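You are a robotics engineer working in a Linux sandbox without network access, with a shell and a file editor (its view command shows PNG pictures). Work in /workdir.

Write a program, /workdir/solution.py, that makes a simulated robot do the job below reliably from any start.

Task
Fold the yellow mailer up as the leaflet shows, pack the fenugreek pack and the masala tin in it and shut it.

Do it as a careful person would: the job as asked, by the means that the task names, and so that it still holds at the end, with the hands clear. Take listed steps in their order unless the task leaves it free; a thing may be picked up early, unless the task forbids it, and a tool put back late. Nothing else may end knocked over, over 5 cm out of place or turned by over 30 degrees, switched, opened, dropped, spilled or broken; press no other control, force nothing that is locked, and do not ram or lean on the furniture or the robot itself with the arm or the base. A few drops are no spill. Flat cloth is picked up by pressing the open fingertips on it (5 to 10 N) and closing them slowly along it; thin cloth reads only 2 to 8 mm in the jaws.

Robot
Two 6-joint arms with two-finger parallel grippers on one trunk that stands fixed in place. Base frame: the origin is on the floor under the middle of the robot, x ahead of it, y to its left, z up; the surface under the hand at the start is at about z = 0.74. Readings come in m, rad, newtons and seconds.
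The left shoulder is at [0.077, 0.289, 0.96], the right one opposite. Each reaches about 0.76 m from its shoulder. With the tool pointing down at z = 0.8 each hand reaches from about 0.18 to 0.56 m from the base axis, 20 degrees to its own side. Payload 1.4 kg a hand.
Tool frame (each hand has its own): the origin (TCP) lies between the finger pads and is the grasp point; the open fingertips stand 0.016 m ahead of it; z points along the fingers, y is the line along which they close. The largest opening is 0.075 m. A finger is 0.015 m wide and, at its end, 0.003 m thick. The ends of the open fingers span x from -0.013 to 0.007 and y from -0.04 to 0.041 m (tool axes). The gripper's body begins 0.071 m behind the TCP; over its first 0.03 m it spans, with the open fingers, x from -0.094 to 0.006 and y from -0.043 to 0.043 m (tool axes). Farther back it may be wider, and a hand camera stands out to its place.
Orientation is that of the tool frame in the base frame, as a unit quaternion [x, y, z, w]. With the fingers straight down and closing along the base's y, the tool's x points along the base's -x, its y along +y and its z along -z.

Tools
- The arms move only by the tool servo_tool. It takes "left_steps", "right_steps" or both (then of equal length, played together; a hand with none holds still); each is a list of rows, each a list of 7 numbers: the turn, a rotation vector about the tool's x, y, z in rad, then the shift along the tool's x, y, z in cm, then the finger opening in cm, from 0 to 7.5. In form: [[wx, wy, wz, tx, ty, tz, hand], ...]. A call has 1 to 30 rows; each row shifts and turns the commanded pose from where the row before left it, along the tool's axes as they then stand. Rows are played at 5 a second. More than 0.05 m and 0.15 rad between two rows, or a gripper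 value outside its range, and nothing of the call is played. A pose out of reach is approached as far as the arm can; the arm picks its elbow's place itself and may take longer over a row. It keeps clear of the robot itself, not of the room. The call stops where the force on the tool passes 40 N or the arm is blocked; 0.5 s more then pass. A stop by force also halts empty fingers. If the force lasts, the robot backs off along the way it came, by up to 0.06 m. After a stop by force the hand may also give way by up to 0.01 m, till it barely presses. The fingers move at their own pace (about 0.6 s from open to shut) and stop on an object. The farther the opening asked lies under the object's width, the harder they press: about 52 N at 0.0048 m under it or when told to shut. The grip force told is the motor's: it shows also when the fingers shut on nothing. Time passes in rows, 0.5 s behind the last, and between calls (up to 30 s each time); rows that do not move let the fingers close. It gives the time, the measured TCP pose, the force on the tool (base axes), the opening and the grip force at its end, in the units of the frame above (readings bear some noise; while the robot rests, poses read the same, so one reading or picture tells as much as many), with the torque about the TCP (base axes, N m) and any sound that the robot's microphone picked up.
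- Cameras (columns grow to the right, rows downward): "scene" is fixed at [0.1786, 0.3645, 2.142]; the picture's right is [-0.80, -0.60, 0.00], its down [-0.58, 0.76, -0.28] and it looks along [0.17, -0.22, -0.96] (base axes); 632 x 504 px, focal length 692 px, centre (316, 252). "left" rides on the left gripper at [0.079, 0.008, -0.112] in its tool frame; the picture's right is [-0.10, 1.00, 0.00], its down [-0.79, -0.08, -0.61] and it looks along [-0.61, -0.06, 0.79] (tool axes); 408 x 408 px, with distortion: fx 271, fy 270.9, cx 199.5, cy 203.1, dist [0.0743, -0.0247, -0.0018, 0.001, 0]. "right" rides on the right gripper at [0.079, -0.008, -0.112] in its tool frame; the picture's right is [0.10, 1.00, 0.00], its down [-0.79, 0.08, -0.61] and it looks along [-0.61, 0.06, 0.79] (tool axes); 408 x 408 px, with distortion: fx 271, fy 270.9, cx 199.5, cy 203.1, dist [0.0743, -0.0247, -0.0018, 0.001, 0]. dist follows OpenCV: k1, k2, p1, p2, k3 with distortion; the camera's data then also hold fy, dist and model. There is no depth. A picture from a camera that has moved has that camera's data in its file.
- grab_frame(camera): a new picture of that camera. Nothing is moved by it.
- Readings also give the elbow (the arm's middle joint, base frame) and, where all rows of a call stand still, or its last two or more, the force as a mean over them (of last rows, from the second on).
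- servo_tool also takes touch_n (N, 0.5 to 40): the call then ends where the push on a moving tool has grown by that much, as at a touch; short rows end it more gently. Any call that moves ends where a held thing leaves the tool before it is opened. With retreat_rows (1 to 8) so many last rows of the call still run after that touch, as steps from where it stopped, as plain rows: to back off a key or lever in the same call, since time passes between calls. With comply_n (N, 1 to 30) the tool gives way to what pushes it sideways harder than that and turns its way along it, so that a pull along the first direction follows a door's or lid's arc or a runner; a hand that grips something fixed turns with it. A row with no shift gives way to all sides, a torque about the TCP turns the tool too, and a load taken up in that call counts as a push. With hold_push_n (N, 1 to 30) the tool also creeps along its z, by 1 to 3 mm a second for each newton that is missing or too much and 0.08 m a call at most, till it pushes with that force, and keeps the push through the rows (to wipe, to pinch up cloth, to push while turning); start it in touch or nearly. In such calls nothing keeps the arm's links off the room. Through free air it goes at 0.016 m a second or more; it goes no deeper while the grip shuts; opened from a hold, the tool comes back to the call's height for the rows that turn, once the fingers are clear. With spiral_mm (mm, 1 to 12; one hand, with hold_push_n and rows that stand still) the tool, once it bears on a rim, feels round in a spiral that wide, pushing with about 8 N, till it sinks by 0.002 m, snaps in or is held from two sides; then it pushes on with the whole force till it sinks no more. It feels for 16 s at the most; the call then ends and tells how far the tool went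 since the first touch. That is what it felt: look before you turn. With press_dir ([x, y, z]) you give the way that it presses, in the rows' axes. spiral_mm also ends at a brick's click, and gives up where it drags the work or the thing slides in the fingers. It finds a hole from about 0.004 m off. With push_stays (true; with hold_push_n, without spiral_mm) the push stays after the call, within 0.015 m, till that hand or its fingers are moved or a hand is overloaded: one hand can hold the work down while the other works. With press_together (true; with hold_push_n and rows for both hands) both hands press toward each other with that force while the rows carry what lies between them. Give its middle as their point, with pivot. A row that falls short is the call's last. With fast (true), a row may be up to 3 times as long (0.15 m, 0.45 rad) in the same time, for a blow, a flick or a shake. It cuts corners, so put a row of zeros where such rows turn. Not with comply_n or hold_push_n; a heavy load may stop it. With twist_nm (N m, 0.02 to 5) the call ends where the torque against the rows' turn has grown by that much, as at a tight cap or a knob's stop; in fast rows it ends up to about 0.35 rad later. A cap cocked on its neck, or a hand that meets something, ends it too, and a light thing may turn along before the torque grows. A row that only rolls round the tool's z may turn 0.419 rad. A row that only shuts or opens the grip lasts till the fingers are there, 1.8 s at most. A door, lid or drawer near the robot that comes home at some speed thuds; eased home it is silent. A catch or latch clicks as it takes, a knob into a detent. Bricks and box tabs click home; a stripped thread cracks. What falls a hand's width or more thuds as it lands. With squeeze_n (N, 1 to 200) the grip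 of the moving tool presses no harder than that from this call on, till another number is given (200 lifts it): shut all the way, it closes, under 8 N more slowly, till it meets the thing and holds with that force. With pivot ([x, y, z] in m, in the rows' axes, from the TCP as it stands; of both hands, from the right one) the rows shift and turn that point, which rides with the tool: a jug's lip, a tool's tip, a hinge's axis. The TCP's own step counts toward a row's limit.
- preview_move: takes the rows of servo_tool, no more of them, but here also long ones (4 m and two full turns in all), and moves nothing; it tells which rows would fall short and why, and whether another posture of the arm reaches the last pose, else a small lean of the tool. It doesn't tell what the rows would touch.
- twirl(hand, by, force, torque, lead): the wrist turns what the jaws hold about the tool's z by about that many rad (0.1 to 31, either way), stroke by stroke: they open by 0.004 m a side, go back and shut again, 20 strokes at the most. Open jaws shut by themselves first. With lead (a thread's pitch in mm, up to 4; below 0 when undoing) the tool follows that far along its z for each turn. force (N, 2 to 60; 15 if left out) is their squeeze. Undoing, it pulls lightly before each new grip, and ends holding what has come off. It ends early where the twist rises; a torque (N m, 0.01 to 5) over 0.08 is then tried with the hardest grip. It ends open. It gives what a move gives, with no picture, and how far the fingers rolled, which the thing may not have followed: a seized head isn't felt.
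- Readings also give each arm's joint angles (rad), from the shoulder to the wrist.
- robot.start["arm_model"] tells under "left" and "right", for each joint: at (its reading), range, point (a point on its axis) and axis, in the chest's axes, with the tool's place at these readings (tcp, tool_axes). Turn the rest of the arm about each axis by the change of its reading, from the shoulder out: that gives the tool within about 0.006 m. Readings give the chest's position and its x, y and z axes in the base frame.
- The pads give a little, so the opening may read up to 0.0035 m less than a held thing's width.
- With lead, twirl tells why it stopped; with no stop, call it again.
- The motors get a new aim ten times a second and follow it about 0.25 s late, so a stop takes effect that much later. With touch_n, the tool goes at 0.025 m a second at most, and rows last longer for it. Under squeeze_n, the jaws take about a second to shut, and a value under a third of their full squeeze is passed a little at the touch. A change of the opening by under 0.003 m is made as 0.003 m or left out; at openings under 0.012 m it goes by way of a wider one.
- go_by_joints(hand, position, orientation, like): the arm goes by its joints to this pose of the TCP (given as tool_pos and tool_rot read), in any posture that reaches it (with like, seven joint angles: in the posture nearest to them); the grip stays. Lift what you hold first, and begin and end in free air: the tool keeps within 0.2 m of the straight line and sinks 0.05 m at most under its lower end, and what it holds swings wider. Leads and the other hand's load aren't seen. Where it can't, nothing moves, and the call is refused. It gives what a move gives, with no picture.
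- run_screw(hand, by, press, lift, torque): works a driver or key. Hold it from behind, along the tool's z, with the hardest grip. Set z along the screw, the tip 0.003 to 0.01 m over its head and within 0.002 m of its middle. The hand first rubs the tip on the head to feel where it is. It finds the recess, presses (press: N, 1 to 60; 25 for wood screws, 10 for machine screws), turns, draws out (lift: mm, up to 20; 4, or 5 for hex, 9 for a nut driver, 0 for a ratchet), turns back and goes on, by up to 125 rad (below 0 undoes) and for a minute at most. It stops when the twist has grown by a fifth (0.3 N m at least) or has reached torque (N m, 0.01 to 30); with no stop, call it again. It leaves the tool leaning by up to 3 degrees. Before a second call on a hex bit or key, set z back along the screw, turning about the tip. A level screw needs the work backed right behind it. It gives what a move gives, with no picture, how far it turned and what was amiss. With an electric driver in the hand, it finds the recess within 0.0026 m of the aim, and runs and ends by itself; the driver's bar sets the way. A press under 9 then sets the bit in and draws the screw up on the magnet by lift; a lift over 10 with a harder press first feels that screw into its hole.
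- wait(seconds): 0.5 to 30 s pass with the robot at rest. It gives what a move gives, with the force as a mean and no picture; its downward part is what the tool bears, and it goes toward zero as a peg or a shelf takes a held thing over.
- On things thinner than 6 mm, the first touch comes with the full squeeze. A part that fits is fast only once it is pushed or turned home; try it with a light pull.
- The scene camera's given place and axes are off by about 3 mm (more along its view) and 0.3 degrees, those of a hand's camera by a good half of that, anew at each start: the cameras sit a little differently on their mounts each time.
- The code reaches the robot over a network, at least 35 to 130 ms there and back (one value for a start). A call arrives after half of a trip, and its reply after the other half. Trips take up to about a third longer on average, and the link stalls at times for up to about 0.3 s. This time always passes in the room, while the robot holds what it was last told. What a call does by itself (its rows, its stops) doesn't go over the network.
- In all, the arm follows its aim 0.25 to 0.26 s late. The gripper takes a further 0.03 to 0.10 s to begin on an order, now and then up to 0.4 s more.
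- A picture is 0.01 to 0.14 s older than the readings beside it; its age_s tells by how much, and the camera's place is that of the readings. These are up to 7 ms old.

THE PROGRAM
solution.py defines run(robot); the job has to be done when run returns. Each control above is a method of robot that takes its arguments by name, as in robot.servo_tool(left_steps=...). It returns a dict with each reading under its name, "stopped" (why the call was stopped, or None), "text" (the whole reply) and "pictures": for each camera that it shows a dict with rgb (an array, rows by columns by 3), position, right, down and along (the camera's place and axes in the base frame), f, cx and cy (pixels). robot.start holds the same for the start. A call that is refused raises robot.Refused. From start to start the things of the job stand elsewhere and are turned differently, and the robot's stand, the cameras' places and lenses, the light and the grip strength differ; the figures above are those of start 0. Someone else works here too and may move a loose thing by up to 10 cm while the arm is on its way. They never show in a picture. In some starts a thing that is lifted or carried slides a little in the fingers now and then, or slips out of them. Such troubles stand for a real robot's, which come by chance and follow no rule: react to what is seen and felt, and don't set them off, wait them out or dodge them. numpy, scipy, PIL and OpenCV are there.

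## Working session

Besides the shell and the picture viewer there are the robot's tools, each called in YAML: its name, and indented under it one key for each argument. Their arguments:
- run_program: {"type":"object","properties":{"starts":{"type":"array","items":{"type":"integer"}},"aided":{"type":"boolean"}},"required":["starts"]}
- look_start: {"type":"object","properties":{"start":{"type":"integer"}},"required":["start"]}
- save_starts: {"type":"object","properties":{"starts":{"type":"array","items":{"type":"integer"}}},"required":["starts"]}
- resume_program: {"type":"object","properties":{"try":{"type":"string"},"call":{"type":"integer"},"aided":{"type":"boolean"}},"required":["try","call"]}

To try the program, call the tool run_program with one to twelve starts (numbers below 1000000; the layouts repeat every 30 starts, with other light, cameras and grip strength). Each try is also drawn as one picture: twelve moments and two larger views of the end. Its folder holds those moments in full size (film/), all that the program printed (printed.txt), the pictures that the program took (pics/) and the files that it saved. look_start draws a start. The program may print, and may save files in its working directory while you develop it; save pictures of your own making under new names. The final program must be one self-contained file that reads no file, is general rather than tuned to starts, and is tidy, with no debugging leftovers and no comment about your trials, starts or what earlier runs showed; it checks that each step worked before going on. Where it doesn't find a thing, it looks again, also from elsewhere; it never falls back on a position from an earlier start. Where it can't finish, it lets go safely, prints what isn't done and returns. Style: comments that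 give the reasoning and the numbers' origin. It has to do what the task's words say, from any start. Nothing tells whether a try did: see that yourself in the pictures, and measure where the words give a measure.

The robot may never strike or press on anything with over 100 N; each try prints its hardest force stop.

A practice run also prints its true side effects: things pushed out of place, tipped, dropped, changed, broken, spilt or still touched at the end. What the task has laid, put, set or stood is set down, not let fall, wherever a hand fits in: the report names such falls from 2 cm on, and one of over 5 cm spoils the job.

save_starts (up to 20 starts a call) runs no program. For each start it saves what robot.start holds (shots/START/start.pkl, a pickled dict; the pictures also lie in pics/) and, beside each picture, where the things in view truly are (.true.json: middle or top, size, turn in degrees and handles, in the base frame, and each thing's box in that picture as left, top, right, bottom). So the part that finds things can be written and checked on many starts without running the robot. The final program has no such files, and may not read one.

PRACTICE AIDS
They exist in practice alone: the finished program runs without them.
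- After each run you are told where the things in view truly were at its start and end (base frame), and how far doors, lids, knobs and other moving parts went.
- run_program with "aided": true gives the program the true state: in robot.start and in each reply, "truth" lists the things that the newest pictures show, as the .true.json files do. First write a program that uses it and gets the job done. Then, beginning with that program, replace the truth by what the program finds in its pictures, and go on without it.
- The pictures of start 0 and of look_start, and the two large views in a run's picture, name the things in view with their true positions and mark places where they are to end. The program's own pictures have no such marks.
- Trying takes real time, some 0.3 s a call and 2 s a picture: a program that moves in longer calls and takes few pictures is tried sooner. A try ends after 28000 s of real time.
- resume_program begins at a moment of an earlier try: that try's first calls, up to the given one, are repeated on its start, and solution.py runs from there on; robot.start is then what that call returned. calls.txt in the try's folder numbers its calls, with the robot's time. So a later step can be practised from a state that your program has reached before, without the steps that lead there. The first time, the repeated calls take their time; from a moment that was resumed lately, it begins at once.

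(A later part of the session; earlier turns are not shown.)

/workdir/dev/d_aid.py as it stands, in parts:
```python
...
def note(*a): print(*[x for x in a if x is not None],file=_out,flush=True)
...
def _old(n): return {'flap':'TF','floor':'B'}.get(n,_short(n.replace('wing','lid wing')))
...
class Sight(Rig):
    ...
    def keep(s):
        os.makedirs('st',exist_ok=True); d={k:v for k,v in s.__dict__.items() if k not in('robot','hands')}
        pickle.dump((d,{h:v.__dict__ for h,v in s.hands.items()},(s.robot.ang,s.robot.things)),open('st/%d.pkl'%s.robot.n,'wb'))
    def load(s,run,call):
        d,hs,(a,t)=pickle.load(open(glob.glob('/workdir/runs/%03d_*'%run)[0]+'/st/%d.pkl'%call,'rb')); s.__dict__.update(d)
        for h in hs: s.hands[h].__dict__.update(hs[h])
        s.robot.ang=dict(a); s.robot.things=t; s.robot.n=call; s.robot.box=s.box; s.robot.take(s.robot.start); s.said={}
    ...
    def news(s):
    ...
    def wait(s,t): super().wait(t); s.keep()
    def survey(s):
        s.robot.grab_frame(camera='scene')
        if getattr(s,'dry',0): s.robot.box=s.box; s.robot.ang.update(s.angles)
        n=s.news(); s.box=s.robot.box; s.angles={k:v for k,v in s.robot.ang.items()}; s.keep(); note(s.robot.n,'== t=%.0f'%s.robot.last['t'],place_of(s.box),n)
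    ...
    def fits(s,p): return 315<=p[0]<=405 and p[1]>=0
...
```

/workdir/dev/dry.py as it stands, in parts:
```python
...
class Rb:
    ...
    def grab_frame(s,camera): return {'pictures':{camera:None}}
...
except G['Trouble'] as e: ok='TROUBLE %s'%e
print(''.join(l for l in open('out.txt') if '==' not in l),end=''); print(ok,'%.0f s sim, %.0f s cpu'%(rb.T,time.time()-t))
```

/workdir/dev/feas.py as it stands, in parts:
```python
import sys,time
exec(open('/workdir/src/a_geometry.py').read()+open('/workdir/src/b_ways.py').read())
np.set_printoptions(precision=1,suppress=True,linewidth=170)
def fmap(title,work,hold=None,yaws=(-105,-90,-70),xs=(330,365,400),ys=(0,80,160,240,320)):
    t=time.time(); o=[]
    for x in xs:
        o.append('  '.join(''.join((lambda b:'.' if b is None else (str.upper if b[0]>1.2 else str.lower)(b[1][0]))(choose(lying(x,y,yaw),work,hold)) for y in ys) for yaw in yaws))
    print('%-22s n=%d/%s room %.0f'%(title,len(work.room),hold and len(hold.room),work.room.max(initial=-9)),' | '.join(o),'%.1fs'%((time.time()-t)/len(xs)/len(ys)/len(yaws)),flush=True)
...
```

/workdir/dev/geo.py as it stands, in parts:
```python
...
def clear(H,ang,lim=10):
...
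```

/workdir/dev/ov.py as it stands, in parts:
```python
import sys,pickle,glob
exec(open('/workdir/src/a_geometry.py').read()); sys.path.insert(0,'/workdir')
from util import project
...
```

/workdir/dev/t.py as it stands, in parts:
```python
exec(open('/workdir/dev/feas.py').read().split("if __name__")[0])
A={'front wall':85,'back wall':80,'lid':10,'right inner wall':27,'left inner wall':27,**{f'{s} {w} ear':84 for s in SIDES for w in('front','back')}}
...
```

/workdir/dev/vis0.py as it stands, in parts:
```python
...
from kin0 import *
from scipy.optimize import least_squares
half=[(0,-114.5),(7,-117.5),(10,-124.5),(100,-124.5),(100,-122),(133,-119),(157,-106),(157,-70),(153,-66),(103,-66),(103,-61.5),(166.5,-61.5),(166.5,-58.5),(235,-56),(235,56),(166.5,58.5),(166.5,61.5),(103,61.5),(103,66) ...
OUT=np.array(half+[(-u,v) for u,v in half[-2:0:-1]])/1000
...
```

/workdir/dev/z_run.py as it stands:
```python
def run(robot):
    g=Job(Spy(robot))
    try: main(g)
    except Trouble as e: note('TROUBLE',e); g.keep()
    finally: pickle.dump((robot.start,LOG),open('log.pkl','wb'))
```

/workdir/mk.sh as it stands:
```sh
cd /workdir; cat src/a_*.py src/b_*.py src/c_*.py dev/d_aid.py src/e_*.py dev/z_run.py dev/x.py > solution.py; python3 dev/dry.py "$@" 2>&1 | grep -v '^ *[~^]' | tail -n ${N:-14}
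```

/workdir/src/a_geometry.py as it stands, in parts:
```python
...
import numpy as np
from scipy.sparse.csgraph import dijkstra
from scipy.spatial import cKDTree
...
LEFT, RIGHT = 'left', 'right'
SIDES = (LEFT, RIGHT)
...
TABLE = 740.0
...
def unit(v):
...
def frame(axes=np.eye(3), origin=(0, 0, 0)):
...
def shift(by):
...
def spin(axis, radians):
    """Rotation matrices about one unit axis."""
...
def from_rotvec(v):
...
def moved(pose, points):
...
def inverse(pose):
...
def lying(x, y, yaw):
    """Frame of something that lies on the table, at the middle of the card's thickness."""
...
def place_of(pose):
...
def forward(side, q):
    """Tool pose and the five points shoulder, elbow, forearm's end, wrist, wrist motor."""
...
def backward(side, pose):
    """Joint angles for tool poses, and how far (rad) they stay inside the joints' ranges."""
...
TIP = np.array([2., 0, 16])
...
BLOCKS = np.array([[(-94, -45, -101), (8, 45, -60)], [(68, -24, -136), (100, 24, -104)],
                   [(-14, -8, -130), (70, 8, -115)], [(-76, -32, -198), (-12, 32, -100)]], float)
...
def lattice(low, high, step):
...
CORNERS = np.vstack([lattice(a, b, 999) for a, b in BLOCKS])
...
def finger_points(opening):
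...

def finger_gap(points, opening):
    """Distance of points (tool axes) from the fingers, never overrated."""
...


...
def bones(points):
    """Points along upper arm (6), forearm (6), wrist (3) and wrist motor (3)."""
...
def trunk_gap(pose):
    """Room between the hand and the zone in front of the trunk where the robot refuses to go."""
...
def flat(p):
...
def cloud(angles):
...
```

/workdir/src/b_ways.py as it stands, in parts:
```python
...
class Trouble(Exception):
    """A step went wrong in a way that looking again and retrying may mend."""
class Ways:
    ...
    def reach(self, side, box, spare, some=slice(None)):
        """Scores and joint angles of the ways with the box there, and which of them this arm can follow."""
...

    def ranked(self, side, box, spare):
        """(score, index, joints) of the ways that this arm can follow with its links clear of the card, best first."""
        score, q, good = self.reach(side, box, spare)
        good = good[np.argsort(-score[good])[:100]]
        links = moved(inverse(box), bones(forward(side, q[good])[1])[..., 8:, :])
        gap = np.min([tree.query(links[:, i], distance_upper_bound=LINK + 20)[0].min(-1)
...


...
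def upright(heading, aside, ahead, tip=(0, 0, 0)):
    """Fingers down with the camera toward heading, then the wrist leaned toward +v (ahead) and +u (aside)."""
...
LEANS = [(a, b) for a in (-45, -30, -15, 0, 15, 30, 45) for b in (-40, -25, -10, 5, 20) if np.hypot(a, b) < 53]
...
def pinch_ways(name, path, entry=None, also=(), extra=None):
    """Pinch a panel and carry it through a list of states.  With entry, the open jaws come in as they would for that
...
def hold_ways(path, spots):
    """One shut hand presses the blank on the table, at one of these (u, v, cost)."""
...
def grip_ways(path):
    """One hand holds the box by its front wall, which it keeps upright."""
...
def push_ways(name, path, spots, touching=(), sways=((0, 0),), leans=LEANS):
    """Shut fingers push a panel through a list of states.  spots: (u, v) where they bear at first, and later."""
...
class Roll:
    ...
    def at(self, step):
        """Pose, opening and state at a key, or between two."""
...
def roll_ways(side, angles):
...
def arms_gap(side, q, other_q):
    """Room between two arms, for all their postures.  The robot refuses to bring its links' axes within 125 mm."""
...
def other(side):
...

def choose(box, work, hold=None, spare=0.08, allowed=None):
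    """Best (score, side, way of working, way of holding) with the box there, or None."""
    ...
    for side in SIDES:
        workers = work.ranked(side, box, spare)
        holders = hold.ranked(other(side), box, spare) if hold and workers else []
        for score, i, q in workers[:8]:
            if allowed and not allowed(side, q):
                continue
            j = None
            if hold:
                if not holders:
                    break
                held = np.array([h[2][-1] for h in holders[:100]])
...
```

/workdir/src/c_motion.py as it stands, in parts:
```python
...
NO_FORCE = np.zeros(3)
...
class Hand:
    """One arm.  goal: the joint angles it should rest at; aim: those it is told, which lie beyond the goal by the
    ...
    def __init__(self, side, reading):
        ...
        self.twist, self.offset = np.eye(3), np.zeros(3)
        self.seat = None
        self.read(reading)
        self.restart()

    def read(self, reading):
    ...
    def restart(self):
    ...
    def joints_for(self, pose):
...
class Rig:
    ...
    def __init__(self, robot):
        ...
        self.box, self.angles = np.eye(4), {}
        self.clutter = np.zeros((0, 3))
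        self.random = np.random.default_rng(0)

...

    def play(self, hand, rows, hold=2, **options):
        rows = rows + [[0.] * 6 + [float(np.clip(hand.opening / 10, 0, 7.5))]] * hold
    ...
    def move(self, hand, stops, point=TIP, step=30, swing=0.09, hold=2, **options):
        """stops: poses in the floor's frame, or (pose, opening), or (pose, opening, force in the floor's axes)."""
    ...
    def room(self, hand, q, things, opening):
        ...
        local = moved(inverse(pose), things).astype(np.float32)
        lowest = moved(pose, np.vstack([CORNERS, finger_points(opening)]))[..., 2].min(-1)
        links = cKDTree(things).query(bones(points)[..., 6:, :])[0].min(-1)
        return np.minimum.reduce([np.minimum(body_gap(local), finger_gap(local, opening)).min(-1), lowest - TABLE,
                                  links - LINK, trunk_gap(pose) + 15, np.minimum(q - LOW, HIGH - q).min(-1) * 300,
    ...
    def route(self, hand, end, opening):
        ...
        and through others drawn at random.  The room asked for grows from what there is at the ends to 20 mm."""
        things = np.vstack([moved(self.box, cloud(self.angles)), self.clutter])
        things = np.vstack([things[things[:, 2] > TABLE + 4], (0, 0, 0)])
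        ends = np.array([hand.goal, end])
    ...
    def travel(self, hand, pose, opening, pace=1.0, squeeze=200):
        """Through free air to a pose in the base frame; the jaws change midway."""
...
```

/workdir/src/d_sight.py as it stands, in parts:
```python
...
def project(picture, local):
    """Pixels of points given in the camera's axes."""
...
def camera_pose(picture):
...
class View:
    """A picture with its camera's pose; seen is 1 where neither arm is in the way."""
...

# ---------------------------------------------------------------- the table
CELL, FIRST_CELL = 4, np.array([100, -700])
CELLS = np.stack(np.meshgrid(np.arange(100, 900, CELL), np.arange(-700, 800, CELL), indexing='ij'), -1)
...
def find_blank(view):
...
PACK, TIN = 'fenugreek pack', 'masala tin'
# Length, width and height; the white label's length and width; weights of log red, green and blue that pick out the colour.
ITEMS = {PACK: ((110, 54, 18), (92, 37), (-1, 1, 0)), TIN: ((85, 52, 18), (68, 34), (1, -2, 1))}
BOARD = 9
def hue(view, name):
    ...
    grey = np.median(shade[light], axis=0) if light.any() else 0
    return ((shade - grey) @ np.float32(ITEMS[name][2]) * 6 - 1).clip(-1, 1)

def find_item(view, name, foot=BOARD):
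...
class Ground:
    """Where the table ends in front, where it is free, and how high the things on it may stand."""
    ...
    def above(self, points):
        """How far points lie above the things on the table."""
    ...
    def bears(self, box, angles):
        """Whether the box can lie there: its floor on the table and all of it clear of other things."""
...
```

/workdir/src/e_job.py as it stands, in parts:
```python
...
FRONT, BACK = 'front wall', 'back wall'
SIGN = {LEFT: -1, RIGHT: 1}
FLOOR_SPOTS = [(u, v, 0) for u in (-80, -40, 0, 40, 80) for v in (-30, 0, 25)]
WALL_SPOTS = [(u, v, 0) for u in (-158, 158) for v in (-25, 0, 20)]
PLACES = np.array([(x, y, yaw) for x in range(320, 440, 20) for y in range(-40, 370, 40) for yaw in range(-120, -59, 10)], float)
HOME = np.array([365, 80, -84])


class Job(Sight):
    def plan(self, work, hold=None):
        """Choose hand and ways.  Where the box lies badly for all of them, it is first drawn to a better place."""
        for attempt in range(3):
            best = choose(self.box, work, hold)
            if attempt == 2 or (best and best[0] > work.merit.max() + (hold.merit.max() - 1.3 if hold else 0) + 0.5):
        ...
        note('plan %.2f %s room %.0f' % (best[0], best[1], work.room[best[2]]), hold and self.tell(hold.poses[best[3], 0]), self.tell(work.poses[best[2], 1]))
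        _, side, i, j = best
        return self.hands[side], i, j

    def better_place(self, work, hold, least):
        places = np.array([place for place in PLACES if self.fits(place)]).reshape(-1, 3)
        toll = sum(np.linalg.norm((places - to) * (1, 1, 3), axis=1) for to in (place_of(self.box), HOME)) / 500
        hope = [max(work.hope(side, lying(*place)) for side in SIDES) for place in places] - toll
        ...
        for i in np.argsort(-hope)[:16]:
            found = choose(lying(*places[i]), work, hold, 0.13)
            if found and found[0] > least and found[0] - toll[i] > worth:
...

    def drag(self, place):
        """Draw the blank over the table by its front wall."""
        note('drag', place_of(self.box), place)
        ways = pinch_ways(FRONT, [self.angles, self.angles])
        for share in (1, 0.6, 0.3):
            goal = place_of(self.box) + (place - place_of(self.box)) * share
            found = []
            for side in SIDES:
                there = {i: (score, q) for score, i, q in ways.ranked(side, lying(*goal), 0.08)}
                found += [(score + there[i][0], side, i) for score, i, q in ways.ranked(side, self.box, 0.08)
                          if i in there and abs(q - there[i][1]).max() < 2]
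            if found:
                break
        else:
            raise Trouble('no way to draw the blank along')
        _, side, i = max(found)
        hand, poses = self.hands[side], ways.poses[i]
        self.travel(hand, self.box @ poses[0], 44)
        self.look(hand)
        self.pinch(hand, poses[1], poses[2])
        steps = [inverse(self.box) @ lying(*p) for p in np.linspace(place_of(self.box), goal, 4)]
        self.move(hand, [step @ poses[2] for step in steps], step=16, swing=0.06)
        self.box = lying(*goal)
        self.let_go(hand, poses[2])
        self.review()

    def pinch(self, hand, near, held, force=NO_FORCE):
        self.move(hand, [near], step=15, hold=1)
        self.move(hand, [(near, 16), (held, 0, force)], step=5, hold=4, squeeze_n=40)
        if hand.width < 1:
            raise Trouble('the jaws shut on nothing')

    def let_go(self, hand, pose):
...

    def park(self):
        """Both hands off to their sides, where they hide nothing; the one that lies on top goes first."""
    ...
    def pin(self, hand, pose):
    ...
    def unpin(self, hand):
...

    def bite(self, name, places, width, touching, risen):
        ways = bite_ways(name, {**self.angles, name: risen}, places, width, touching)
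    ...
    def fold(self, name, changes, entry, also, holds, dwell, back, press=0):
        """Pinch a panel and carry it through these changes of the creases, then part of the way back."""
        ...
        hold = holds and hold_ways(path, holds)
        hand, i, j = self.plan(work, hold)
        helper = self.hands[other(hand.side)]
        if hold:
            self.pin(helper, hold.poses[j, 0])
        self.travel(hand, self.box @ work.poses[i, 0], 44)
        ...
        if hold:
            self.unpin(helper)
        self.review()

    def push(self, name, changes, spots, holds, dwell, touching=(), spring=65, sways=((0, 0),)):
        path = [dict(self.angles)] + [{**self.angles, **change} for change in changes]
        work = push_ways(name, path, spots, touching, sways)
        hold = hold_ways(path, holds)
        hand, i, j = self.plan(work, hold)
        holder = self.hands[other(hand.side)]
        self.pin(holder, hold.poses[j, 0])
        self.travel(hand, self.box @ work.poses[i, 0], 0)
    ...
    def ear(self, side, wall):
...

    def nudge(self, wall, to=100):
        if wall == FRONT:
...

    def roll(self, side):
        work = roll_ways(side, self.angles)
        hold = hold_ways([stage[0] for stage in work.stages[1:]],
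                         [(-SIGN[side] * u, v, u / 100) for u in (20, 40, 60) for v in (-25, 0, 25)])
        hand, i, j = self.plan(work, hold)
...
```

```bash
cd /workdir; python3 - <<'E'
p='src/d_sight.py'; s=open(p).read()
s=s.replace("ITEMS = {PACK: ((110, 54, 18), (92, 37), (-1, 1, 0)), TIN: ((85, 52, 18), (68, 34), (1, -2, 1))}","ITEMS = {PACK: ((110, 54, 18), (92, 37), [(-1, 1, 0), (0, 2, -2)]), TIN: ((85, 52, 18), (68, 34), [(1, -2, 1), (1, 0, -1)])}")
s=s.replace("return ((shade - grey) @ np.float32(ITEMS[name][2]) * 6 - 1).clip(-1, 1)","return (((shade - grey) @ np.float32(ITEMS[name][2]).T).min(-1) * 6 - 1).clip(-1, 1)")
s=s.replace('''# ---------------------------------------------------------------- the table
''','''def fingertip(view, near):
    """Pixel of the dark point that juts up into a light patch of the picture, or None."""
    (x, y), zoom = near.round().astype(int), 4
    patch = cv2.resize(view.picture['rgb'][y - 16:y + 24, x - 16:x + 16, :2].mean(-1).astype(np.float32), None,
                       fx=zoom, fy=zoom, interpolation=cv2.INTER_CUBIC)
    dark, light = np.percentile(patch, 3), np.median(patch[:20])
    mask = cv2.morphologyEx((patch < (dark + light) / 2).astype(np.uint8), cv2.MORPH_OPEN, np.ones((7, 7), np.uint8))
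    labels = cv2.connectedComponents(mask)[1]
    rows, columns = np.nonzero(labels == np.bincount(labels[-1], minlength=2)[1:].argmax() + 1)
    if light - dark < 50 or not len(rows) or rows.min() < 2:
        return None
    return np.array([x - 16.5 + (columns[rows < rows.min() + 4 * zoom].mean() + 0.5) / zoom, y - 16.5 + rows.min() / zoom])


def seat_of(view):
    """How far a hand's camera sits from its given place (tool axes), by where it sees the open fingertips; or None."""
    hand = view.rider
    mount = inverse(hand.read_pose) @ camera_pose(view.picture)
    tips = np.array([(6.5, s * (hand.width / 2 + 1.5), 15.3) for s in (-1, 1)])

    def pixels(seat):
        return project(view.picture, moved(inverse(mount), tips - seat))

    found = [fingertip(view, near) for near in pixels(np.zeros(3))]
    if any(one is None for one in found):
        return None
    fit = least_squares(lambda seat: (pixels(seat) - found).ravel(), np.zeros(3))
    return fit.x if abs(fit.fun).max() < 1.2 and abs(fit.x).max() < 7 else None


# ---------------------------------------------------------------- the table
''')
open(p,'w').write(s)
p='src/a_geometry.py'; s=open(p).read()
s=s.replace("from scipy.sparse","from scipy.optimize import least_squares\nfrom scipy.sparse")
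open(p,'w').write(s)

p='src/b_ways.py'; s=open(p).read()
s=s.replace('''    def ranked(self, side, box, spare):
        """(score, index, joints) of the ways that this arm can follow with its links clear of the card, best first."""
        score, q, good = self.reach(side, box, spare)
        good = good[np.argsort(-score[good])[:100]]
''','''    def ranked(self, side, box, ground, spare):
        """(score, index, joints) of the ways that this arm can follow with its links clear of the card, best first."""
        score, q, good = self.reach(side, box, spare)
        if self.press:
            good = good[moved(box @ self.poses[good, 0], TIP)[:, 0] > ground.edge + 15]
        good = good[np.argsort(-score[good])[:100]]
        good = good[ground.above(moved(box @ self.poses[good], HULL)).min((1, 2)) > 3]
''')
s=s.replace("def choose(box, work, hold=None, spare=0.08, allowed=None):","def choose(box, ground, work, hold=None, spare=0.08, idle=None):")
s=s.replace("work.ranked(side, box, spare)","work.ranked(side, box, ground, spare)").replace("hold.ranked(other(side), box, spare)","hold.ranked(other(side), box, ground, spare)")
s=s.replace("""            if allowed and not allowed(side, q):
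                continue
            j = None
            if hold:""","""            j = None
            if idle and not hold and arms_gap(side, q, idle[other(side)].q).min() < 13:
                continue
            if hold:""")
open(p,'w').write(s)
p='src/a_geometry.py'; s=open(p).read()
s=s.replace('''def finger_gap(''','''HULL = np.vstack([CORNERS, finger_points(50)[1::2]])


def finger_gap(''')
open(p,'w').write(s)

p='src/c_motion.py'; s=open(p).read()
s=s.replace("        self.seat = None\n","        self.seat, self.seats = np.zeros(3), []\n")
s=s.replace("        self.clutter = np.zeros((0, 3))\n","        self.ground = None\n")
s=s.replace("""        lowest = moved(pose, np.vstack([CORNERS, finger_points(opening)]))[..., 2].min(-1)
""","""        hull = moved(pose, np.vstack([CORNERS, finger_points(opening)]))
        lowest = np.minimum(hull[..., 2] - TABLE, self.ground.above(hull)).min(-1)
""").replace("lowest - TABLE,","lowest,")
s=s.replace("""        things = np.vstack([moved(self.box, cloud(self.angles)), self.clutter])
""","""        things = moved(self.box, cloud(self.angles))
""")
open(p,'w').write(s)

p='src/e_job.py'; s=open(p).read()
s=s.replace("best = choose(self.box, work, hold)","best = choose(self.box, self.ground, work, hold, idle=self.hands)")
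s=s.replace("""        places = np.array([place for place in PLACES if self.fits(place)]).reshape(-1, 3)
""","""        places = PLACES
        if self.angles.get(FRONT, 0) < 20:
            places = np.unique(PLACES * (1, 1, 0) + place_of(self.box) * Z, axis=0)
        places = places[self.ground.bears(lying(*places.T), self.angles)]
""")
s=s.replace("choose(lying(*places[i]), work, hold, 0.13)","choose(lying(*places[i]), self.ground, work, hold, 0.13)")
a=s.index("    def drag("); b=s.index("    def pinch(")
s=s[:a]+'''    def drag(self, place):
        """Draw the blank over the table: by its front wall, or by a fingertip pressed on it while all is still flat."""
        note('drag', place_of(self.box), place)
        front = self.angles.get(FRONT, 0)
        if front < 20:
            ways = hold_ways([self.angles] * 2, [(0, 65, 0)])
        else:
            held = {**self.angles, FRONT: max(front, 72)}
            ways = pinch_ways(FRONT, [self.angles, held], held)
        for share in (1, 0.6, 0.3):
            goal = place_of(self.box) + (place - place_of(self.box)) * share
            found = []
            for side in SIDES:
                there = {i: (score, q) for score, i, q in ways.ranked(side, lying(*goal), self.ground, 0.08)}
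                found += [(score + there[i][0], side, i) for score, i, q in ways.ranked(side, self.box, self.ground, 0.08)
                          if i in there and abs(q - there[i][1]).max() < 2]
            if found:
                break
        else:
            raise Trouble('no way to draw the blank along')
        _, side, i = max(found)
        hand, pose = self.hands[side], ways.poses[i, -1]
        self.perch(self.hands[other(side)], [self.box, lying(*goal)])
        self.brace(hand, ways.poses[i], 0 if front >= 20 else 12)
        steps = [inverse(self.box) @ lying(*p) for p in np.linspace(place_of(self.box), goal, 4)]
        force = NO_FORCE if front >= 20 else 5 * unit(steps[-1][:3, 3]) - 12 * Z
        self.move(hand, [(step @ pose, 0, force) for step in steps], step=16, swing=0.06)
        self.box = lying(*goal)
        self.unbrace(hand)
        self.review()

'''+s[b:]
a=s.index("    def park("); b=s.index("    def bite(")
s=s[:a]+'''    def brace(self, hand, poses, press=None):
        """Take hold of the box: one pose pins it to the table, several grip its front wall."""
        self.holds[hand.side] = poses
        if len(poses) == 1:
            self.travel(hand, self.box @ shift(25 * Z) @ poses[0], 0)
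            self.look(hand)
            self.move(hand, [shift(8 * Z) @ poses[0], poses[0]], hold=1)
            self.move(hand, [(poses[0], 0, -part * (press or 16) * Z) for part in (0.3, 0.6, 1)])
        else:
            self.travel(hand, self.box @ poses[0], 44)
            self.look(hand)
            self.pinch(hand, poses[1], poses[2], -(10 if press is None else press) * Z)

    def unbrace(self, hand):
        poses, pose = self.holds.pop(hand.side), self.at(hand)
        if len(poses) == 1:
            self.move(hand, [(pose, 0, -8 * Z), pose, shift(20 * Z) @ pose], hold=0)
        else:
            self.let_go(hand, poses[2])

'''+s[b:]
s=s.replace("self.pin(helper, hold.poses[j, 0])","self.brace(helper, hold.poses[j])").replace("self.pin(holder, hold.poses[j, 0])","self.brace(holder, hold.poses[j])").replace("self.unpin(","self.unbrace(")
s=s.replace("""touching=(), spring=65, sways=((0, 0),)):
        path = [dict(self.angles)] + [{**self.angles, **change} for change in changes]
        work = push_ways(name, path, spots, touching, sways)
        hold = hold_ways(path, holds)
""","""touching=(), spring=65, sways=((0, 0),), leans=LEANS):
        path = [dict(self.angles)] + [{**self.angles, **change} for change in changes]
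        work = push_ways(name, path, spots, touching, sways, leans)
        hold = hold_ways(path, holds) if holds else grip_ways(path)
""")
a=s.index("    def nudge("); b=s.index("        hand, i, j = self.plan(work, hold)\n        holder, roll")
s=s[:a]+'''    def roll(self, side):
        work = roll_ways(side, {**self.angles, FRONT: 90})
        hold = grip_ways([self.angles] + [stage[0] for stage in work.stages[2:]])
'''+s[b:]
s=s.rstrip()+'''

    def angle(self, *names):
        return sum(self.angles.get(name, 0) for name in names)

    def until(self, done, act, what, tries=4):
        """Repeat a step till the pictures show it done."""
        for attempt in range(tries):
            if done():
                return
            note('--', what, attempt)
            try:
                act(attempt)
            except Trouble as trouble:
                note('TROUBLE', trouble)
                self.back_off()
        if not done():
            raise Trouble(what)

    def back_off(self):
        """Both hands let go and draw back along their fingers."""
        for hand in sorted(self.hands.values(), key=lambda hand: hand.side in self.holds):
            if np.linalg.norm(self.at(hand)[:2, 3]) < 290:
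                hand.restart()
                pose, opening = self.at(hand), 0 if hand.width < 1 else min(75, hand.width + 25)
                try:
                    self.move(hand, [(pose, opening)] * 4 + [pose @ shift(-45 * Z)], hold=0, squeeze_n=200)
                except Trouble:
                    pass
        self.holds.clear()
        self.review()

    def raise_walls(self):
        self.until(lambda: self.angle(FRONT) > 30,
                   lambda _: self.bite(FRONT, (-60, -35, 35, 60), 63, (FRONT,), self.angle(FRONT)), 'front wall not lifted')
        self.until(lambda: self.angle(FRONT) > 76, lambda attempt: self.push(
            FRONT, [{FRONT: 160 + 5 * attempt}], [((u, -116), (u, -114)) for u in (-70, -35, 35, 70)],
            [(u, v, 0) for u in (-130, -85, 85, 130) for v in (15, 35)] + [(u, 90, 0) for u in (-60, 0, 60)],
            12, (), 65, [(0, 0), (0, 20), (0, 40)]), 'front wall not up')
        for side in SIDES:
            names = side + ' inner wall', side + ' wall top'
            self.until(lambda: self.angle(*names) > 18,
                       lambda _: self.bite(names[0], (-8, 8), 62, names, self.angle(*names)), f'{names[0]} not lifted')
        wing = 'left wing'

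        def lift_lid(_):
            if self.angle(wing) < 19:
                self.bite(wing, (199,), 54, (wing,), self.angle(wing))
            else:
                self.fold(wing, [{wing: 56 - 14 * i, BACK: self.angle(BACK) + (104 - self.angle(BACK)) * i / 4} for i in (1, 2, 3, 4)],
                          {wing: 55}, ('lid',), FLOOR_SPOTS, 12, 0.5)

        self.until(lambda: self.angle(BACK) > 33, lift_lid, 'lid not lifted', 8)
        self.until(lambda: self.angle(BACK) > 58, lambda _: self.push(
            'flap', [{BACK: 130}], [((u, 275), (u, 262)) for u in (-60, -30, 0, 30, 60)], WALL_SPOTS, 12, ('lid',), 55), 'lid not up')
        self.until(lambda: self.angle(BACK) > 83, lambda attempt: self.push(
            'lid', [{BACK: 153 + 5 * attempt}], [((u, v),) for u in (-78, 78) for v in (145, 170)], WALL_SPOTS, 12,
            (BACK, 'left wing', 'right wing'), 65, [(0, 0), (0, -20), (0, -40)],
            [(s * a, b) for s in (-1, 1) for a in (45, 55, 65, 75) for b in (-10, 0, 10, 20, 30)]), 'back wall not up', 3)

    def fold_ears(self):
        for side in SIDES:
            for wall in (FRONT, BACK):
                name = f'{side} {wall.split()[0]} ear'
                self.until(lambda: self.angle(name) > 70, lambda _: self.ear(side, wall), f'{name} not in')

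    def lock_sides(self):
        self.until(lambda: self.angle(BACK) > 82, lambda attempt: self.push(
            'flap', [{BACK: 97 + 4 * attempt, 'lid': self.angle('lid') + 10}], [((u, 275),) for u in (-60, -30, 0, 30, 60)], None, 3,
            ('lid',), 99), 'back wall leans', 2)
        for side in (RIGHT, LEFT):
            self.until(lambda: self.angle(side + ' wall top', side + ' inner wall') > 165, lambda _: self.roll(side),
                       f'{side} wall not locked', 2)
'''
s=s.replace("""class Job(Sight):
""","""PERCHES = np.array([(x, y, z) for x in (110, 170, 230, 290) for y in range(-750, 751, 50) for z in (880, 930)], float)


class Job(Sight):
    def perch(self, hand, boxes, far=310, watch=None):
        \"\"\"Send a hand to wait beside the box, with its camera on it and out of the scene camera's way.\"\"\"
        watch = np.vstack([moved(box, cloud(self.angles)[::20]) for box in boxes]) if watch is None else watch
        away = PERCHES - boxes[-1][:3, 3]
        bearing = np.degrees(np.arctan2(away[:, 1], away[:, 0]))
        poses = frame(spin(Z, np.radians(np.round(bearing / 15) * 15)) @ upright(0, 0, 0)[:3, :3], PERCHES)
        q, margin = backward(hand.side, poses)
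        distance = np.min([np.linalg.norm((PERCHES - box[:3, 3])[:, :2], axis=1) for box in boxes], 0)
        good = np.flatnonzero((away[:, 1] * SIGN[hand.side] < -150) & (margin > 0.15) & (trunk_gap(poses) > 10) & (distance > 295)
                              & (self.ground.above(moved(poses, HULL)).min(-1) > 15))
        arm = np.concatenate([bones(forward(hand.side, q[good])[1]), moved(poses[good], BLOCKS.mean(1)), PERCHES[good, None]], 1) - self.eye
        aside = np.linalg.norm(np.cross(arm[:, :, None], unit(watch - self.eye)), axis=-1).min(1)
        cost = 12 * (aside < 65).mean(1) + abs(distance[good] - far) / 100 + abs(abs(bearing[good]) - 105) / 60 + PERCHES[good, 2] / 200
        pose = poses[good[cost.argmin()]]
        if np.linalg.norm(forward(hand.side, hand.goal)[0] - forward(hand.side, hand.joints_for(pose)[0])[0]) > 25:
            self.travel(hand, pose, 75)

    def review(self, **how):
        \"\"\"Both hands aside, the one that lies on top first, and a look with all three cameras.\"\"\"
        for hand in sorted(self.hands.values(), key=lambda hand: -hand.pose()[2, 3]):
            self.perch(hand, [self.box], **how)
        self.survey()

    def get_bearings(self):
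        \"\"\"Find the blank and what stands around it, with both arms far out of the picture.\"\"\"
        self.eye = camera_pose(self.robot.start['pictures']['scene'])[:3, 3]
        for wide in (False, True):
            if wide:
                for hand in sorted(self.hands.values(), key=lambda hand: -abs(hand.pose()[1, 3])):
                    self.perch(hand, [self.box], 560, flat(lattice((230, -420), (700, 520), 60)) + TABLE * Z)
            view = self.view('scene')
            self.box = lying(*find_blank(view)[1])
            self.ground = Ground(view, self.box, [find_item(view, name)[1] for name in ITEMS])
        self.review()

""")
open(p,'w').write(s)
p='src/c_motion.py'; s=open(p).read()
s=s.replace("        self.ground = None\n","        self.ground, self.eye, self.holds = None, None, {}\n")
open(p,'w').write(s)

p='dev/d_aid.py'; s=open(p).read()
a=s.index("    def survey(s):"); b=s.index("    def play(s")
s=s[:a]+'''    def view(s,camera):
        pic=s.robot.grab_frame(camera=camera)['pictures'][camera]
        if pic is None: return View(s.robot.start['pictures']['scene'],[Hand(h,s.robot.start) for h in SIDES]) if camera=='scene' else None
        LOG[-1]+=({h:dict(v.__dict__) for h,v in s.hands.items()},s.box,dict(s.angles))
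        return View(pic,s.hands.values(),s.hands.get(camera))
    def survey(s):
        s.view('scene')
        if getattr(s,'dry',0): s.robot.box=s.box; s.robot.ang.update(s.angles)
        n=s.news(); s.box=s.robot.box; s.angles={k:v for k,v in s.robot.ang.items()}
        for h in s.hands.values(): s.look(h,True)
        s.keep(); note(s.robot.n,'== t=%.0f'%s.robot.last['t'],place_of(s.box),n)
    def look(s,hand,far=False):
        v=s.view(hand.side); s.box=s.robot.box
        if v is None: return
        cam=v.picture; first=not hand.seats
        if hand.width>60:
            e=seat_of(v)
            if e is not None: hand.seats.append(e); hand.seat=np.median(hand.seats,axis=0)
        M=inverse(hand.read_pose)@camera_pose(cam); Rt,pt=M[:3,:3],M[:3,3]+hand.seat; P=s.at(hand); ang={_old(k):v for k,v in s.robot.ang.items()}
        def model(x): Rn=from_rotvec(np.radians(x[:3]))@P[:3,:3]; return Rn@Rt,P[:3,3]+x[3:6]+Rn@pt,ang
        x,sc,good,al,sd,dbg=_card.fit(cam,model,[3 if first else 1.5]*3+[6]*3,(40,30)*first+(24,16,10,6,4,3,3),v.yellow,v.seen)
        if good.sum()>.5*al.sum():
            Rb=s.box[:3,:3]; hand.offset=hand.offset+Rb@x[3:]; hand.twist=Rb@from_rotvec(np.radians(x[:3]))@Rb.T@hand.twist; s.keep()
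        if first or good.sum()<.6*al.sum() or abs(x[3:]).max()>12: note(s.robot.n,'look',hand.side[0],x,'sd%.1f'%sd[3:].max(),'%d/%d'%(good.sum(),al.sum()),hand.seat if first else None)
'''+s[b:]
s=s.replace("def run(robot):\n    g=Job","def run(robot):\n    g=Job")
open(p,'w').write(s)
E
cat > dev/x.py <<'E'
DRY={'front wall not lifted':{FRONT:39},'front wall not up':{FRONT:86},'left inner wall not lifted':{'left inner wall':26},'right inner wall not lifted':{'right inner wall':26},
 'lid not up':{BACK:69,'lid':4},'back wall not up':{BACK:87},'left front ear not in':{'left front ear':82},'right front ear not in':{'right front ear':82},
 'left back ear not in':{'left back ear':82,BACK:79},'right back ear not in':{'right back ear':82},'back wall leans':{BACK:86},
 'right wall not locked':{'right outer wall':90,'right wall top':90,'right inner wall':90,'right front ear':90,'right back ear':90},
 'left wall not locked':{'left outer wall':90,'left wall top':90,'left inner wall':90,'left front ear':90,'left back ear':90}}
_until=Job.until
def until(g,done,act,what,*a):
    def act2(i):
        act(i)
        if getattr(g,'dry',0): g.angles.update(DRY.get(what) or ({'left wing':25} if i==0 else {BACK:46,'left wing':6})); g.robot.ang.update(g.angles)
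    _until(g,done,act2,what,*a)
Job.until=until
def main(g):
    g.loud=False
    g.get_bearings(); g.raise_walls(); g.fold_ears(); g.lock_sides()
E
sed -i 's#src/c_\*.py dev/d_aid.py#src/c_*.py src/d_*.py dev/d_aid.py#' mk.sh; sed -i 's#/tmp/dry'"'"',exist_ok=True); os.chdir('"'"'/tmp/dry'"'"')#/tmp/dry%s'"'"'%sys.argv[1:2][0:1].__repr__().strip("[]'"'"'"),exist_ok=True); os.chdir('"'"'/tmp/dry%s'"'"'%sys.argv[1:2].__repr__().strip("[]'"'"'"))#' dev/dry.py; N=70 sh mk.sh
```

```text
Traceback (most recent call last):
  File "/workdir/dev/dry.py", line 14, in <module>
    try: G['main'](g); ok='dry ok'
  File "/workdir/solution.py", line 1384, in main
    g.get_bearings(); g.raise_walls(); g.fold_ears(); g.lock_sides()
  File "/workdir/solution.py", line 1104, in get_bearings
    self.perch(hand, [self.box], 560, flat(lattice((230, -420), (700, 520), 60)) + TABLE * Z)
  File "/workdir/solution.py", line 1090, in perch
    self.travel(hand, pose, 75)
  File "/workdir/solution.py", line 1021, in travel
    def travel(s,hand,*a,**k): n=s.robot.n; super().travel(hand,*a,**k); s.keep()
  File "/workdir/solution.py", line 998, in keep
    pickle.dump((d,{h:v.__dict__ for h,v in s.hands.items()},(s.robot.ang,s.robot.things)),open('st/%d.pkl'%s.robot.n,'wb'))
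_pickle.PicklingError: Can't pickle <class '<run_path>.Ground'>: import of module '<run_path>' failed
```

```bash
cd /workdir; python3 - <<'E'
p='dev/d_aid.py'; s=open(p).read()
s=s.replace("d={k:v for k,v in s.__dict__.items() if k not in('robot','hands')}","d={k:v for k,v in s.__dict__.items() if k not in('robot','hands','ground')}\n        if getattr(s,'dry',0): return\n        if s.ground is not None and not os.path.exists('ground.pkl'+str(id(s.ground))): open('ground.pkl'+str(id(s.ground)),'w'); pickle.dump(s.ground.__dict__,open('st/ground.pkl','wb'))")
s=s.replace("        for h in hs: s.hands","        s.ground=Ground.__new__(Ground); s.ground.__dict__.update(pickle.load(open(glob.glob('/workdir/runs/%03d_start%s'%(run,start))[0]+'/st/ground.pkl','rb')))\n        for h in hs: s.hands")
s=s.replace("def load(s,run,call):","def load(s,run,call,start='*'):").replace("glob.glob('/workdir/runs/%03d_*'%run)[0]+'/st/%d.pkl'","glob.glob('/workdir/runs/%03d_start%s'%(run,start))[0]+'/st/%d.pkl'")
s=s.replace("v=s.view(hand.side); s.box=s.robot.box\n        if v is None: return","v=s.view(hand.side)\n        if v is None: return\n        s.box=s.robot.box")
open(p,'w').write(s)
E
N=70 sh mk.sh
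```

```text
-- front wall not lifted 0
TROUBLE no way to get at it
-- front wall not lifted 1
TROUBLE no way to get at it
-- front wall not lifted 2
TROUBLE no way to get at it
-- front wall not lifted 3
TROUBLE no way to get at it
TROUBLE front wall not lifted 11 s sim, 2 s cpu
```

```bash
cd /workdir; python3 - <<'E'
p='dev/x.py'; s=open(p).read()
s=s.replace("g.get_bearings(); g.raise","g.get_bearings()\n    if getattr(g,'dry',0) and g.ground.edge==258: g.ground.edge=196\n    note('edge',g.ground.edge)\n    g.raise")
open(p,'w').write(s)
E
N=70 sh mk.sh
```

```text
edge 196
-- front wall not lifted 0
plan 1.84 left room 33 [-60 -88 14 h-176 l-12,20]
-- front wall not up 0
drag [348.  84. -92.] [360. 160. -60.]
26 l 10 -98 23 F 0 -0 1 w44 FW=39
plan 1.65 right room 13 [-85 35 2 h-150 l-0,5] [70 -116 19 h0 l27,-25]
-- left inner wall not lifted 0
drag [360. 160. -60.] [340. 120. -90.]
54 r 77 -64 41 F 0 -0 -0 w44 FW=86
plan 2.00 left room 22 [-199 -8 14 h-94 l20,-12]
-- right inner wall not lifted 0
drag [340. 120. -90.] [340. 120. -90.]
80 r 77 -64 41 F 0 -0 -0 w44 LIW=26
drag [340. 120. -90.] [340. 120. -90.]
plan 1.46 right room 14 [199 8 14 h-81 l-18,-24]
-- lid not lifted 0
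drag [340. 120. -90.] [320. 120. -90.]
115 r 77 -64 41 F 0 -0 -0 w44 RIW=26
plan 1.94 left room 40 [-114 199 12 h-94 l20,-12]
-- lid not lifted 1
TROUBLE no way to get at it
-- lid not lifted 2
TROUBLE no way to get at it
-- lid not lifted 3
TROUBLE no way to get at it
-- lid not lifted 4
TROUBLE no way to get at it
-- lid not lifted 5
TROUBLE no way to get at it
-- lid not lifted 6
TROUBLE no way to get at it
-- lid not lifted 7
TROUBLE no way to get at it
TROUBLE lid not lifted 213 s sim, 13 s cpu
```

```bash
cd /workdir; python3 - <<'E'
p='dev/feas.py'; s=open(p).read()
s=s.replace("def fmap(","class Free:\n    edge=0\n    def above(s,p): return p[...,2]*0+99\ndef fmap(",1).replace("choose(lying(x,y,yaw),work,hold)","choose(lying(x,y,yaw),Free(),work,hold)")
open(p,'w').write(s)
p='src/b_ways.py'; s=open(p).read()
s=s.replace("""            if idle and not hold and arms_gap(side, q, idle[other(side)].q).min() < 13:
                continue
""","").replace(", idle=None","")
open(p,'w').write(s)
p='src/e_job.py'; s=open(p).read()
s=s.replace(", idle=self.hands","")
s=s.replace("""        _, side, i, j = best
""","""        _, side, i, j = best
        idle = self.hands[other(side)]
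        if not hold and arms_gap(side, backward(side, self.box @ work.poses[i])[0], idle.q).min() < 40:
            self.perch(idle, [self.box], 560)
""")
open(p,'w').write(s)
E
cat > /tmp/f1.py <<'E'
import sys; sys.path[:0]=['/workdir/dev','/workdir']
from feas import *
FW,BW='front wall','back wall'
FS=[(u, v, 0) for u in (-80, -40, 0, 40, 80) for v in (-30, 0, 25)]
for wing,yaws in(('left wing',(-80,-65,-50)),('right wing',(-100,-115,-130))):
  A={FW:82,'left inner wall':27,'right inner wall':27,wing:25}
  for top in(104,85):
    path=[A]+[{**A,wing:56-14*i*top/104,BW:top*i/4} for i in(1,2,3,4)]
    w=pinch_ways(wing,path,{**A,wing:55},('lid',))
    k=dict(yaws=yaws,xs=(320,360,400),ys=(0,60,120,180,240,300))
    fmap('%s %d free'%(wing,top),w,**k)
    fmap('floor',w,hold_ways(path,FS),**k)
    fmap('floor+walls',w,hold_ways(path,FS+[(u,v,0) for u in(-135,135) for v in(-25,20)]),**k)
    fmap('grip',w,grip_ways(path),**k)
E
python3 /tmp/f1.py
```

```text
left wing 104 free     n=18/None room 13 LL....  ..l...  ...... | ......  .LL...  ...... | ......  LL....  ...L.. 0.0s
floor                  n=18/43 room 13 ......  ..l...  ...... | ......  .ll...  ...... | ......  ll....  ...... 0.0s
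floor+walls            n=18/107 room 13 ll....  ..l...  ...... | ......  .ll...  ...... | ......  Ll....  ...l.. 0.0s
grip                   n=18/104 room 13 ll....  ..l...  ...... | ......  .ll...  ...... | ......  lL....  ...l.. 0.0s
left wing 85 free      n=19/None room 13 LL....  lLLl..  ...... | .l....  LLL...  ..lLL. | .l....  LL....  LLLL.. 0.0s
floor                  n=19/493 room 13 Ll....  llll..  ...... | .l....  lll...  ..lll. | .l....  ll....  llll.. 0.0s
floor+walls            n=19/729 room 13 Ll....  lLLl..  ...... | .l....  LLL...  ..lLl. | .l....  LL....  Llll.. 0.0s
grip                   n=19/104 room 13 LL....  lLLl..  ...... | .l....  LLL...  ..lLL. | .l....  LL....  LLLL.. 0.0s
right wing 104 free    n=18/None room 13 RRR...  ..RRRR  ...... | ......  .RRRRR  ...... | ......  RRRRRR  .RRRRR 0.0s
floor                  n=18/43 room 13 ......  ..rrrr  ...... | ......  .rrrrr  ...... | ......  r.rrrr  .rrrrr 0.0s
floor+walls            n=18/107 room 13 rRR...  ..rRRR  ...... | ......  .rRRRR  ...... | ......  RRRRrR  .rRRRR 0.0s
grip                   n=18/104 room 13 rRR...  ..rRRR  ...... | ......  .rRRRR  ...... | ......  rRRRRR  .rRRRR 0.0s
right wing 85 free     n=19/None room 13 RRR.R.  rRRRRR  ...... | ......  RRRRRR  ..RRRR | ......  RRRRRR  RRRRRR 0.0s
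floor                  n=19/493 room 13 RRR.r.  rrrRRR  ...... | ......  rrRRRR  ..rRRR | ......  rRRRrR  rrRRRR 0.0s
floor+walls            n=19/729 room 13 RRR.r.  rrRRRR  ...... | ......  RRRRRR  ..RRRR | ......  RRRRRR  RRRRRR 0.0s
grip                   n=19/104 room 13 RRR.R.  rRRRRR  ...... | ......  RRRRRR  ..RRRR | ......  RRRRRR  RRRRRR 0.0s
```

```bash
cd /workdir; python3 - <<'E'
p='src/e_job.py'; s=open(p).read()
s=s.replace("""        wing = 'left wing'

        def lift_lid(_):
            if self.angle(wing) < 19:
                self.bite(wing, (199,), 54, (wing,), self.angle(wing))
            else:
                self.fold(wing, [{wing: 56 - 14 * i, BACK: self.angle(BACK) + (104 - self.angle(BACK)) * i / 4} for i in (1, 2, 3, 4)],
                          {wing: 55}, ('lid',), FLOOR_SPOTS, 12, 0.5)
""","""
        def lift_lid(attempt):
            wing, back = 'right wing' if attempt < 6 else 'left wing', self.angle(BACK)
            if self.angle(wing) < 19:
                self.bite(wing, (199,), 54, (wing,), self.angle(wing))
            else:
                self.fold(wing, [{wing: 56 - 14 * i, BACK: back + (100 - back) * i / 4} for i in (1, 2, 3, 4)], {wing: 55}, ('lid',),
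                          FLOOR_SPOTS + [(u, v, 0.2) for u in (-135, 135) for v in (-25, 20)], 12, 0.5)
""").replace("'lid not lifted', 8","'lid not lifted', 11")
s=s.replace("for u in (-60, -30, 0, 30, 60)], None, 3,","for u in (-60, -30, 0, 30, 60)], FLOOR_SPOTS, 3,")
s=s.replace("HOME = np.array([365, 80, -84])","HOME = np.array([365, 120, -95])").replace("for yaw in range(-120, -59, 10)","for yaw in range(-130, -49, 10)")
open(p,'w').write(s)
p='dev/x.py'; s=open(p).read()
s=s.replace("{'left wing':25} if i==0 else {BACK:46,'left wing':6}","{'right wing':25} if i==0 else {BACK:46,'right wing':6}")
open(p,'w').write(s)
p='dev/dry.py'; s=open(p).read()
s=s.replace("if '==' not in l","if '==' not in l and ' F ' not in l")
open(p,'w').write(s)
E
N=70 sh mk.sh
```

```text
edge 196
-- front wall not lifted 0
plan 1.84 left room 33 [-60 -88 14 h-176 l-12,20]
-- front wall not up 0
drag [348.  84. -92.] [ 380.  200. -130.]
plan 1.82 left room 14 [130 35 2 h-30 l-0,5] [-70 -115 20 h24 l-0,-40]
-- left inner wall not lifted 0
plan 2.00 left room 22 [-199 -8 14 h-94 l20,-12]
-- right inner wall not lifted 0
drag [ 380.  200. -130.] [340. 120. -90.]
plan 2.00 left room 22 [199 -8 14 h-86 l-20,-12]
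-- lid not lifted 0
drag [340. 120. -90.] [ 320.  160. -100.]
plan 1.90 left room 40 [114 199 12 h-86 l-20,-12]
-- lid not lifted 1
plan 1.09 right room 10 [-135 -25 2 h0 l-15,-10] [125 180 10 h-81 l34,15]
-- lid not up 0
drag [ 320.  160. -100.] [ 340.  160. -120.]
plan 0.48 right room 13 [-158 20 2 h-85 l-29,-10] [60 227 137 h-33 l42,20]
-- back wall not up 0
plan 0.94 right room 11 [-158 0 2 h-85 l-29,-10] [78 106 73 h-94 l38,30]
-- left front ear not in 0
plan 1.32 left room 14 [125 10 2 h0 l-0,-10] [-143 -78 21 h0 l-15,-10]
-- left back ear not in 0
drag [ 340.  160. -120.] [ 320.  120. -110.]
plan 0.64 left room 7 [125 10 2 h0 l-0,-10] [-147 81 36 h-0 l-44,-10]
-- right front ear not in 0
drag [ 320.  120. -110.] [360. 160. -80.]
plan 1.30 right room 11 [-40 0 2 h-90 l-0,-25] [143 -79 21 h36 l44,-10]
-- right back ear not in 0
plan -0.08 right room 2 [-125 -20 2 h-59 l-15,-10] [147 90 32 h-148 l29,-10]
-- back wall leans 0
drag [360. 160. -80.] [320. 120. -90.]
plan 0.16 right room 15 [40 -30 2 h180 l-0,-10] [60 109 209 h-86 l45,5]
-- right wall not locked 0
drag [320. 120. -90.] [360. 160. -80.]
plan 1.28 right room 8 [-86 -65 78 h180 l-30,-0] [222 0 14 h-117 l37,-35]
-- left wall not locked 0
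drag [360. 160. -80.] [380. 120. -90.]
plan 1.25 left room 13 [82 -65 80 h0 l15,-0] [-222 -12 14 h-71 l-42,-25]
dry ok 707 s sim, 41 s cpu
```

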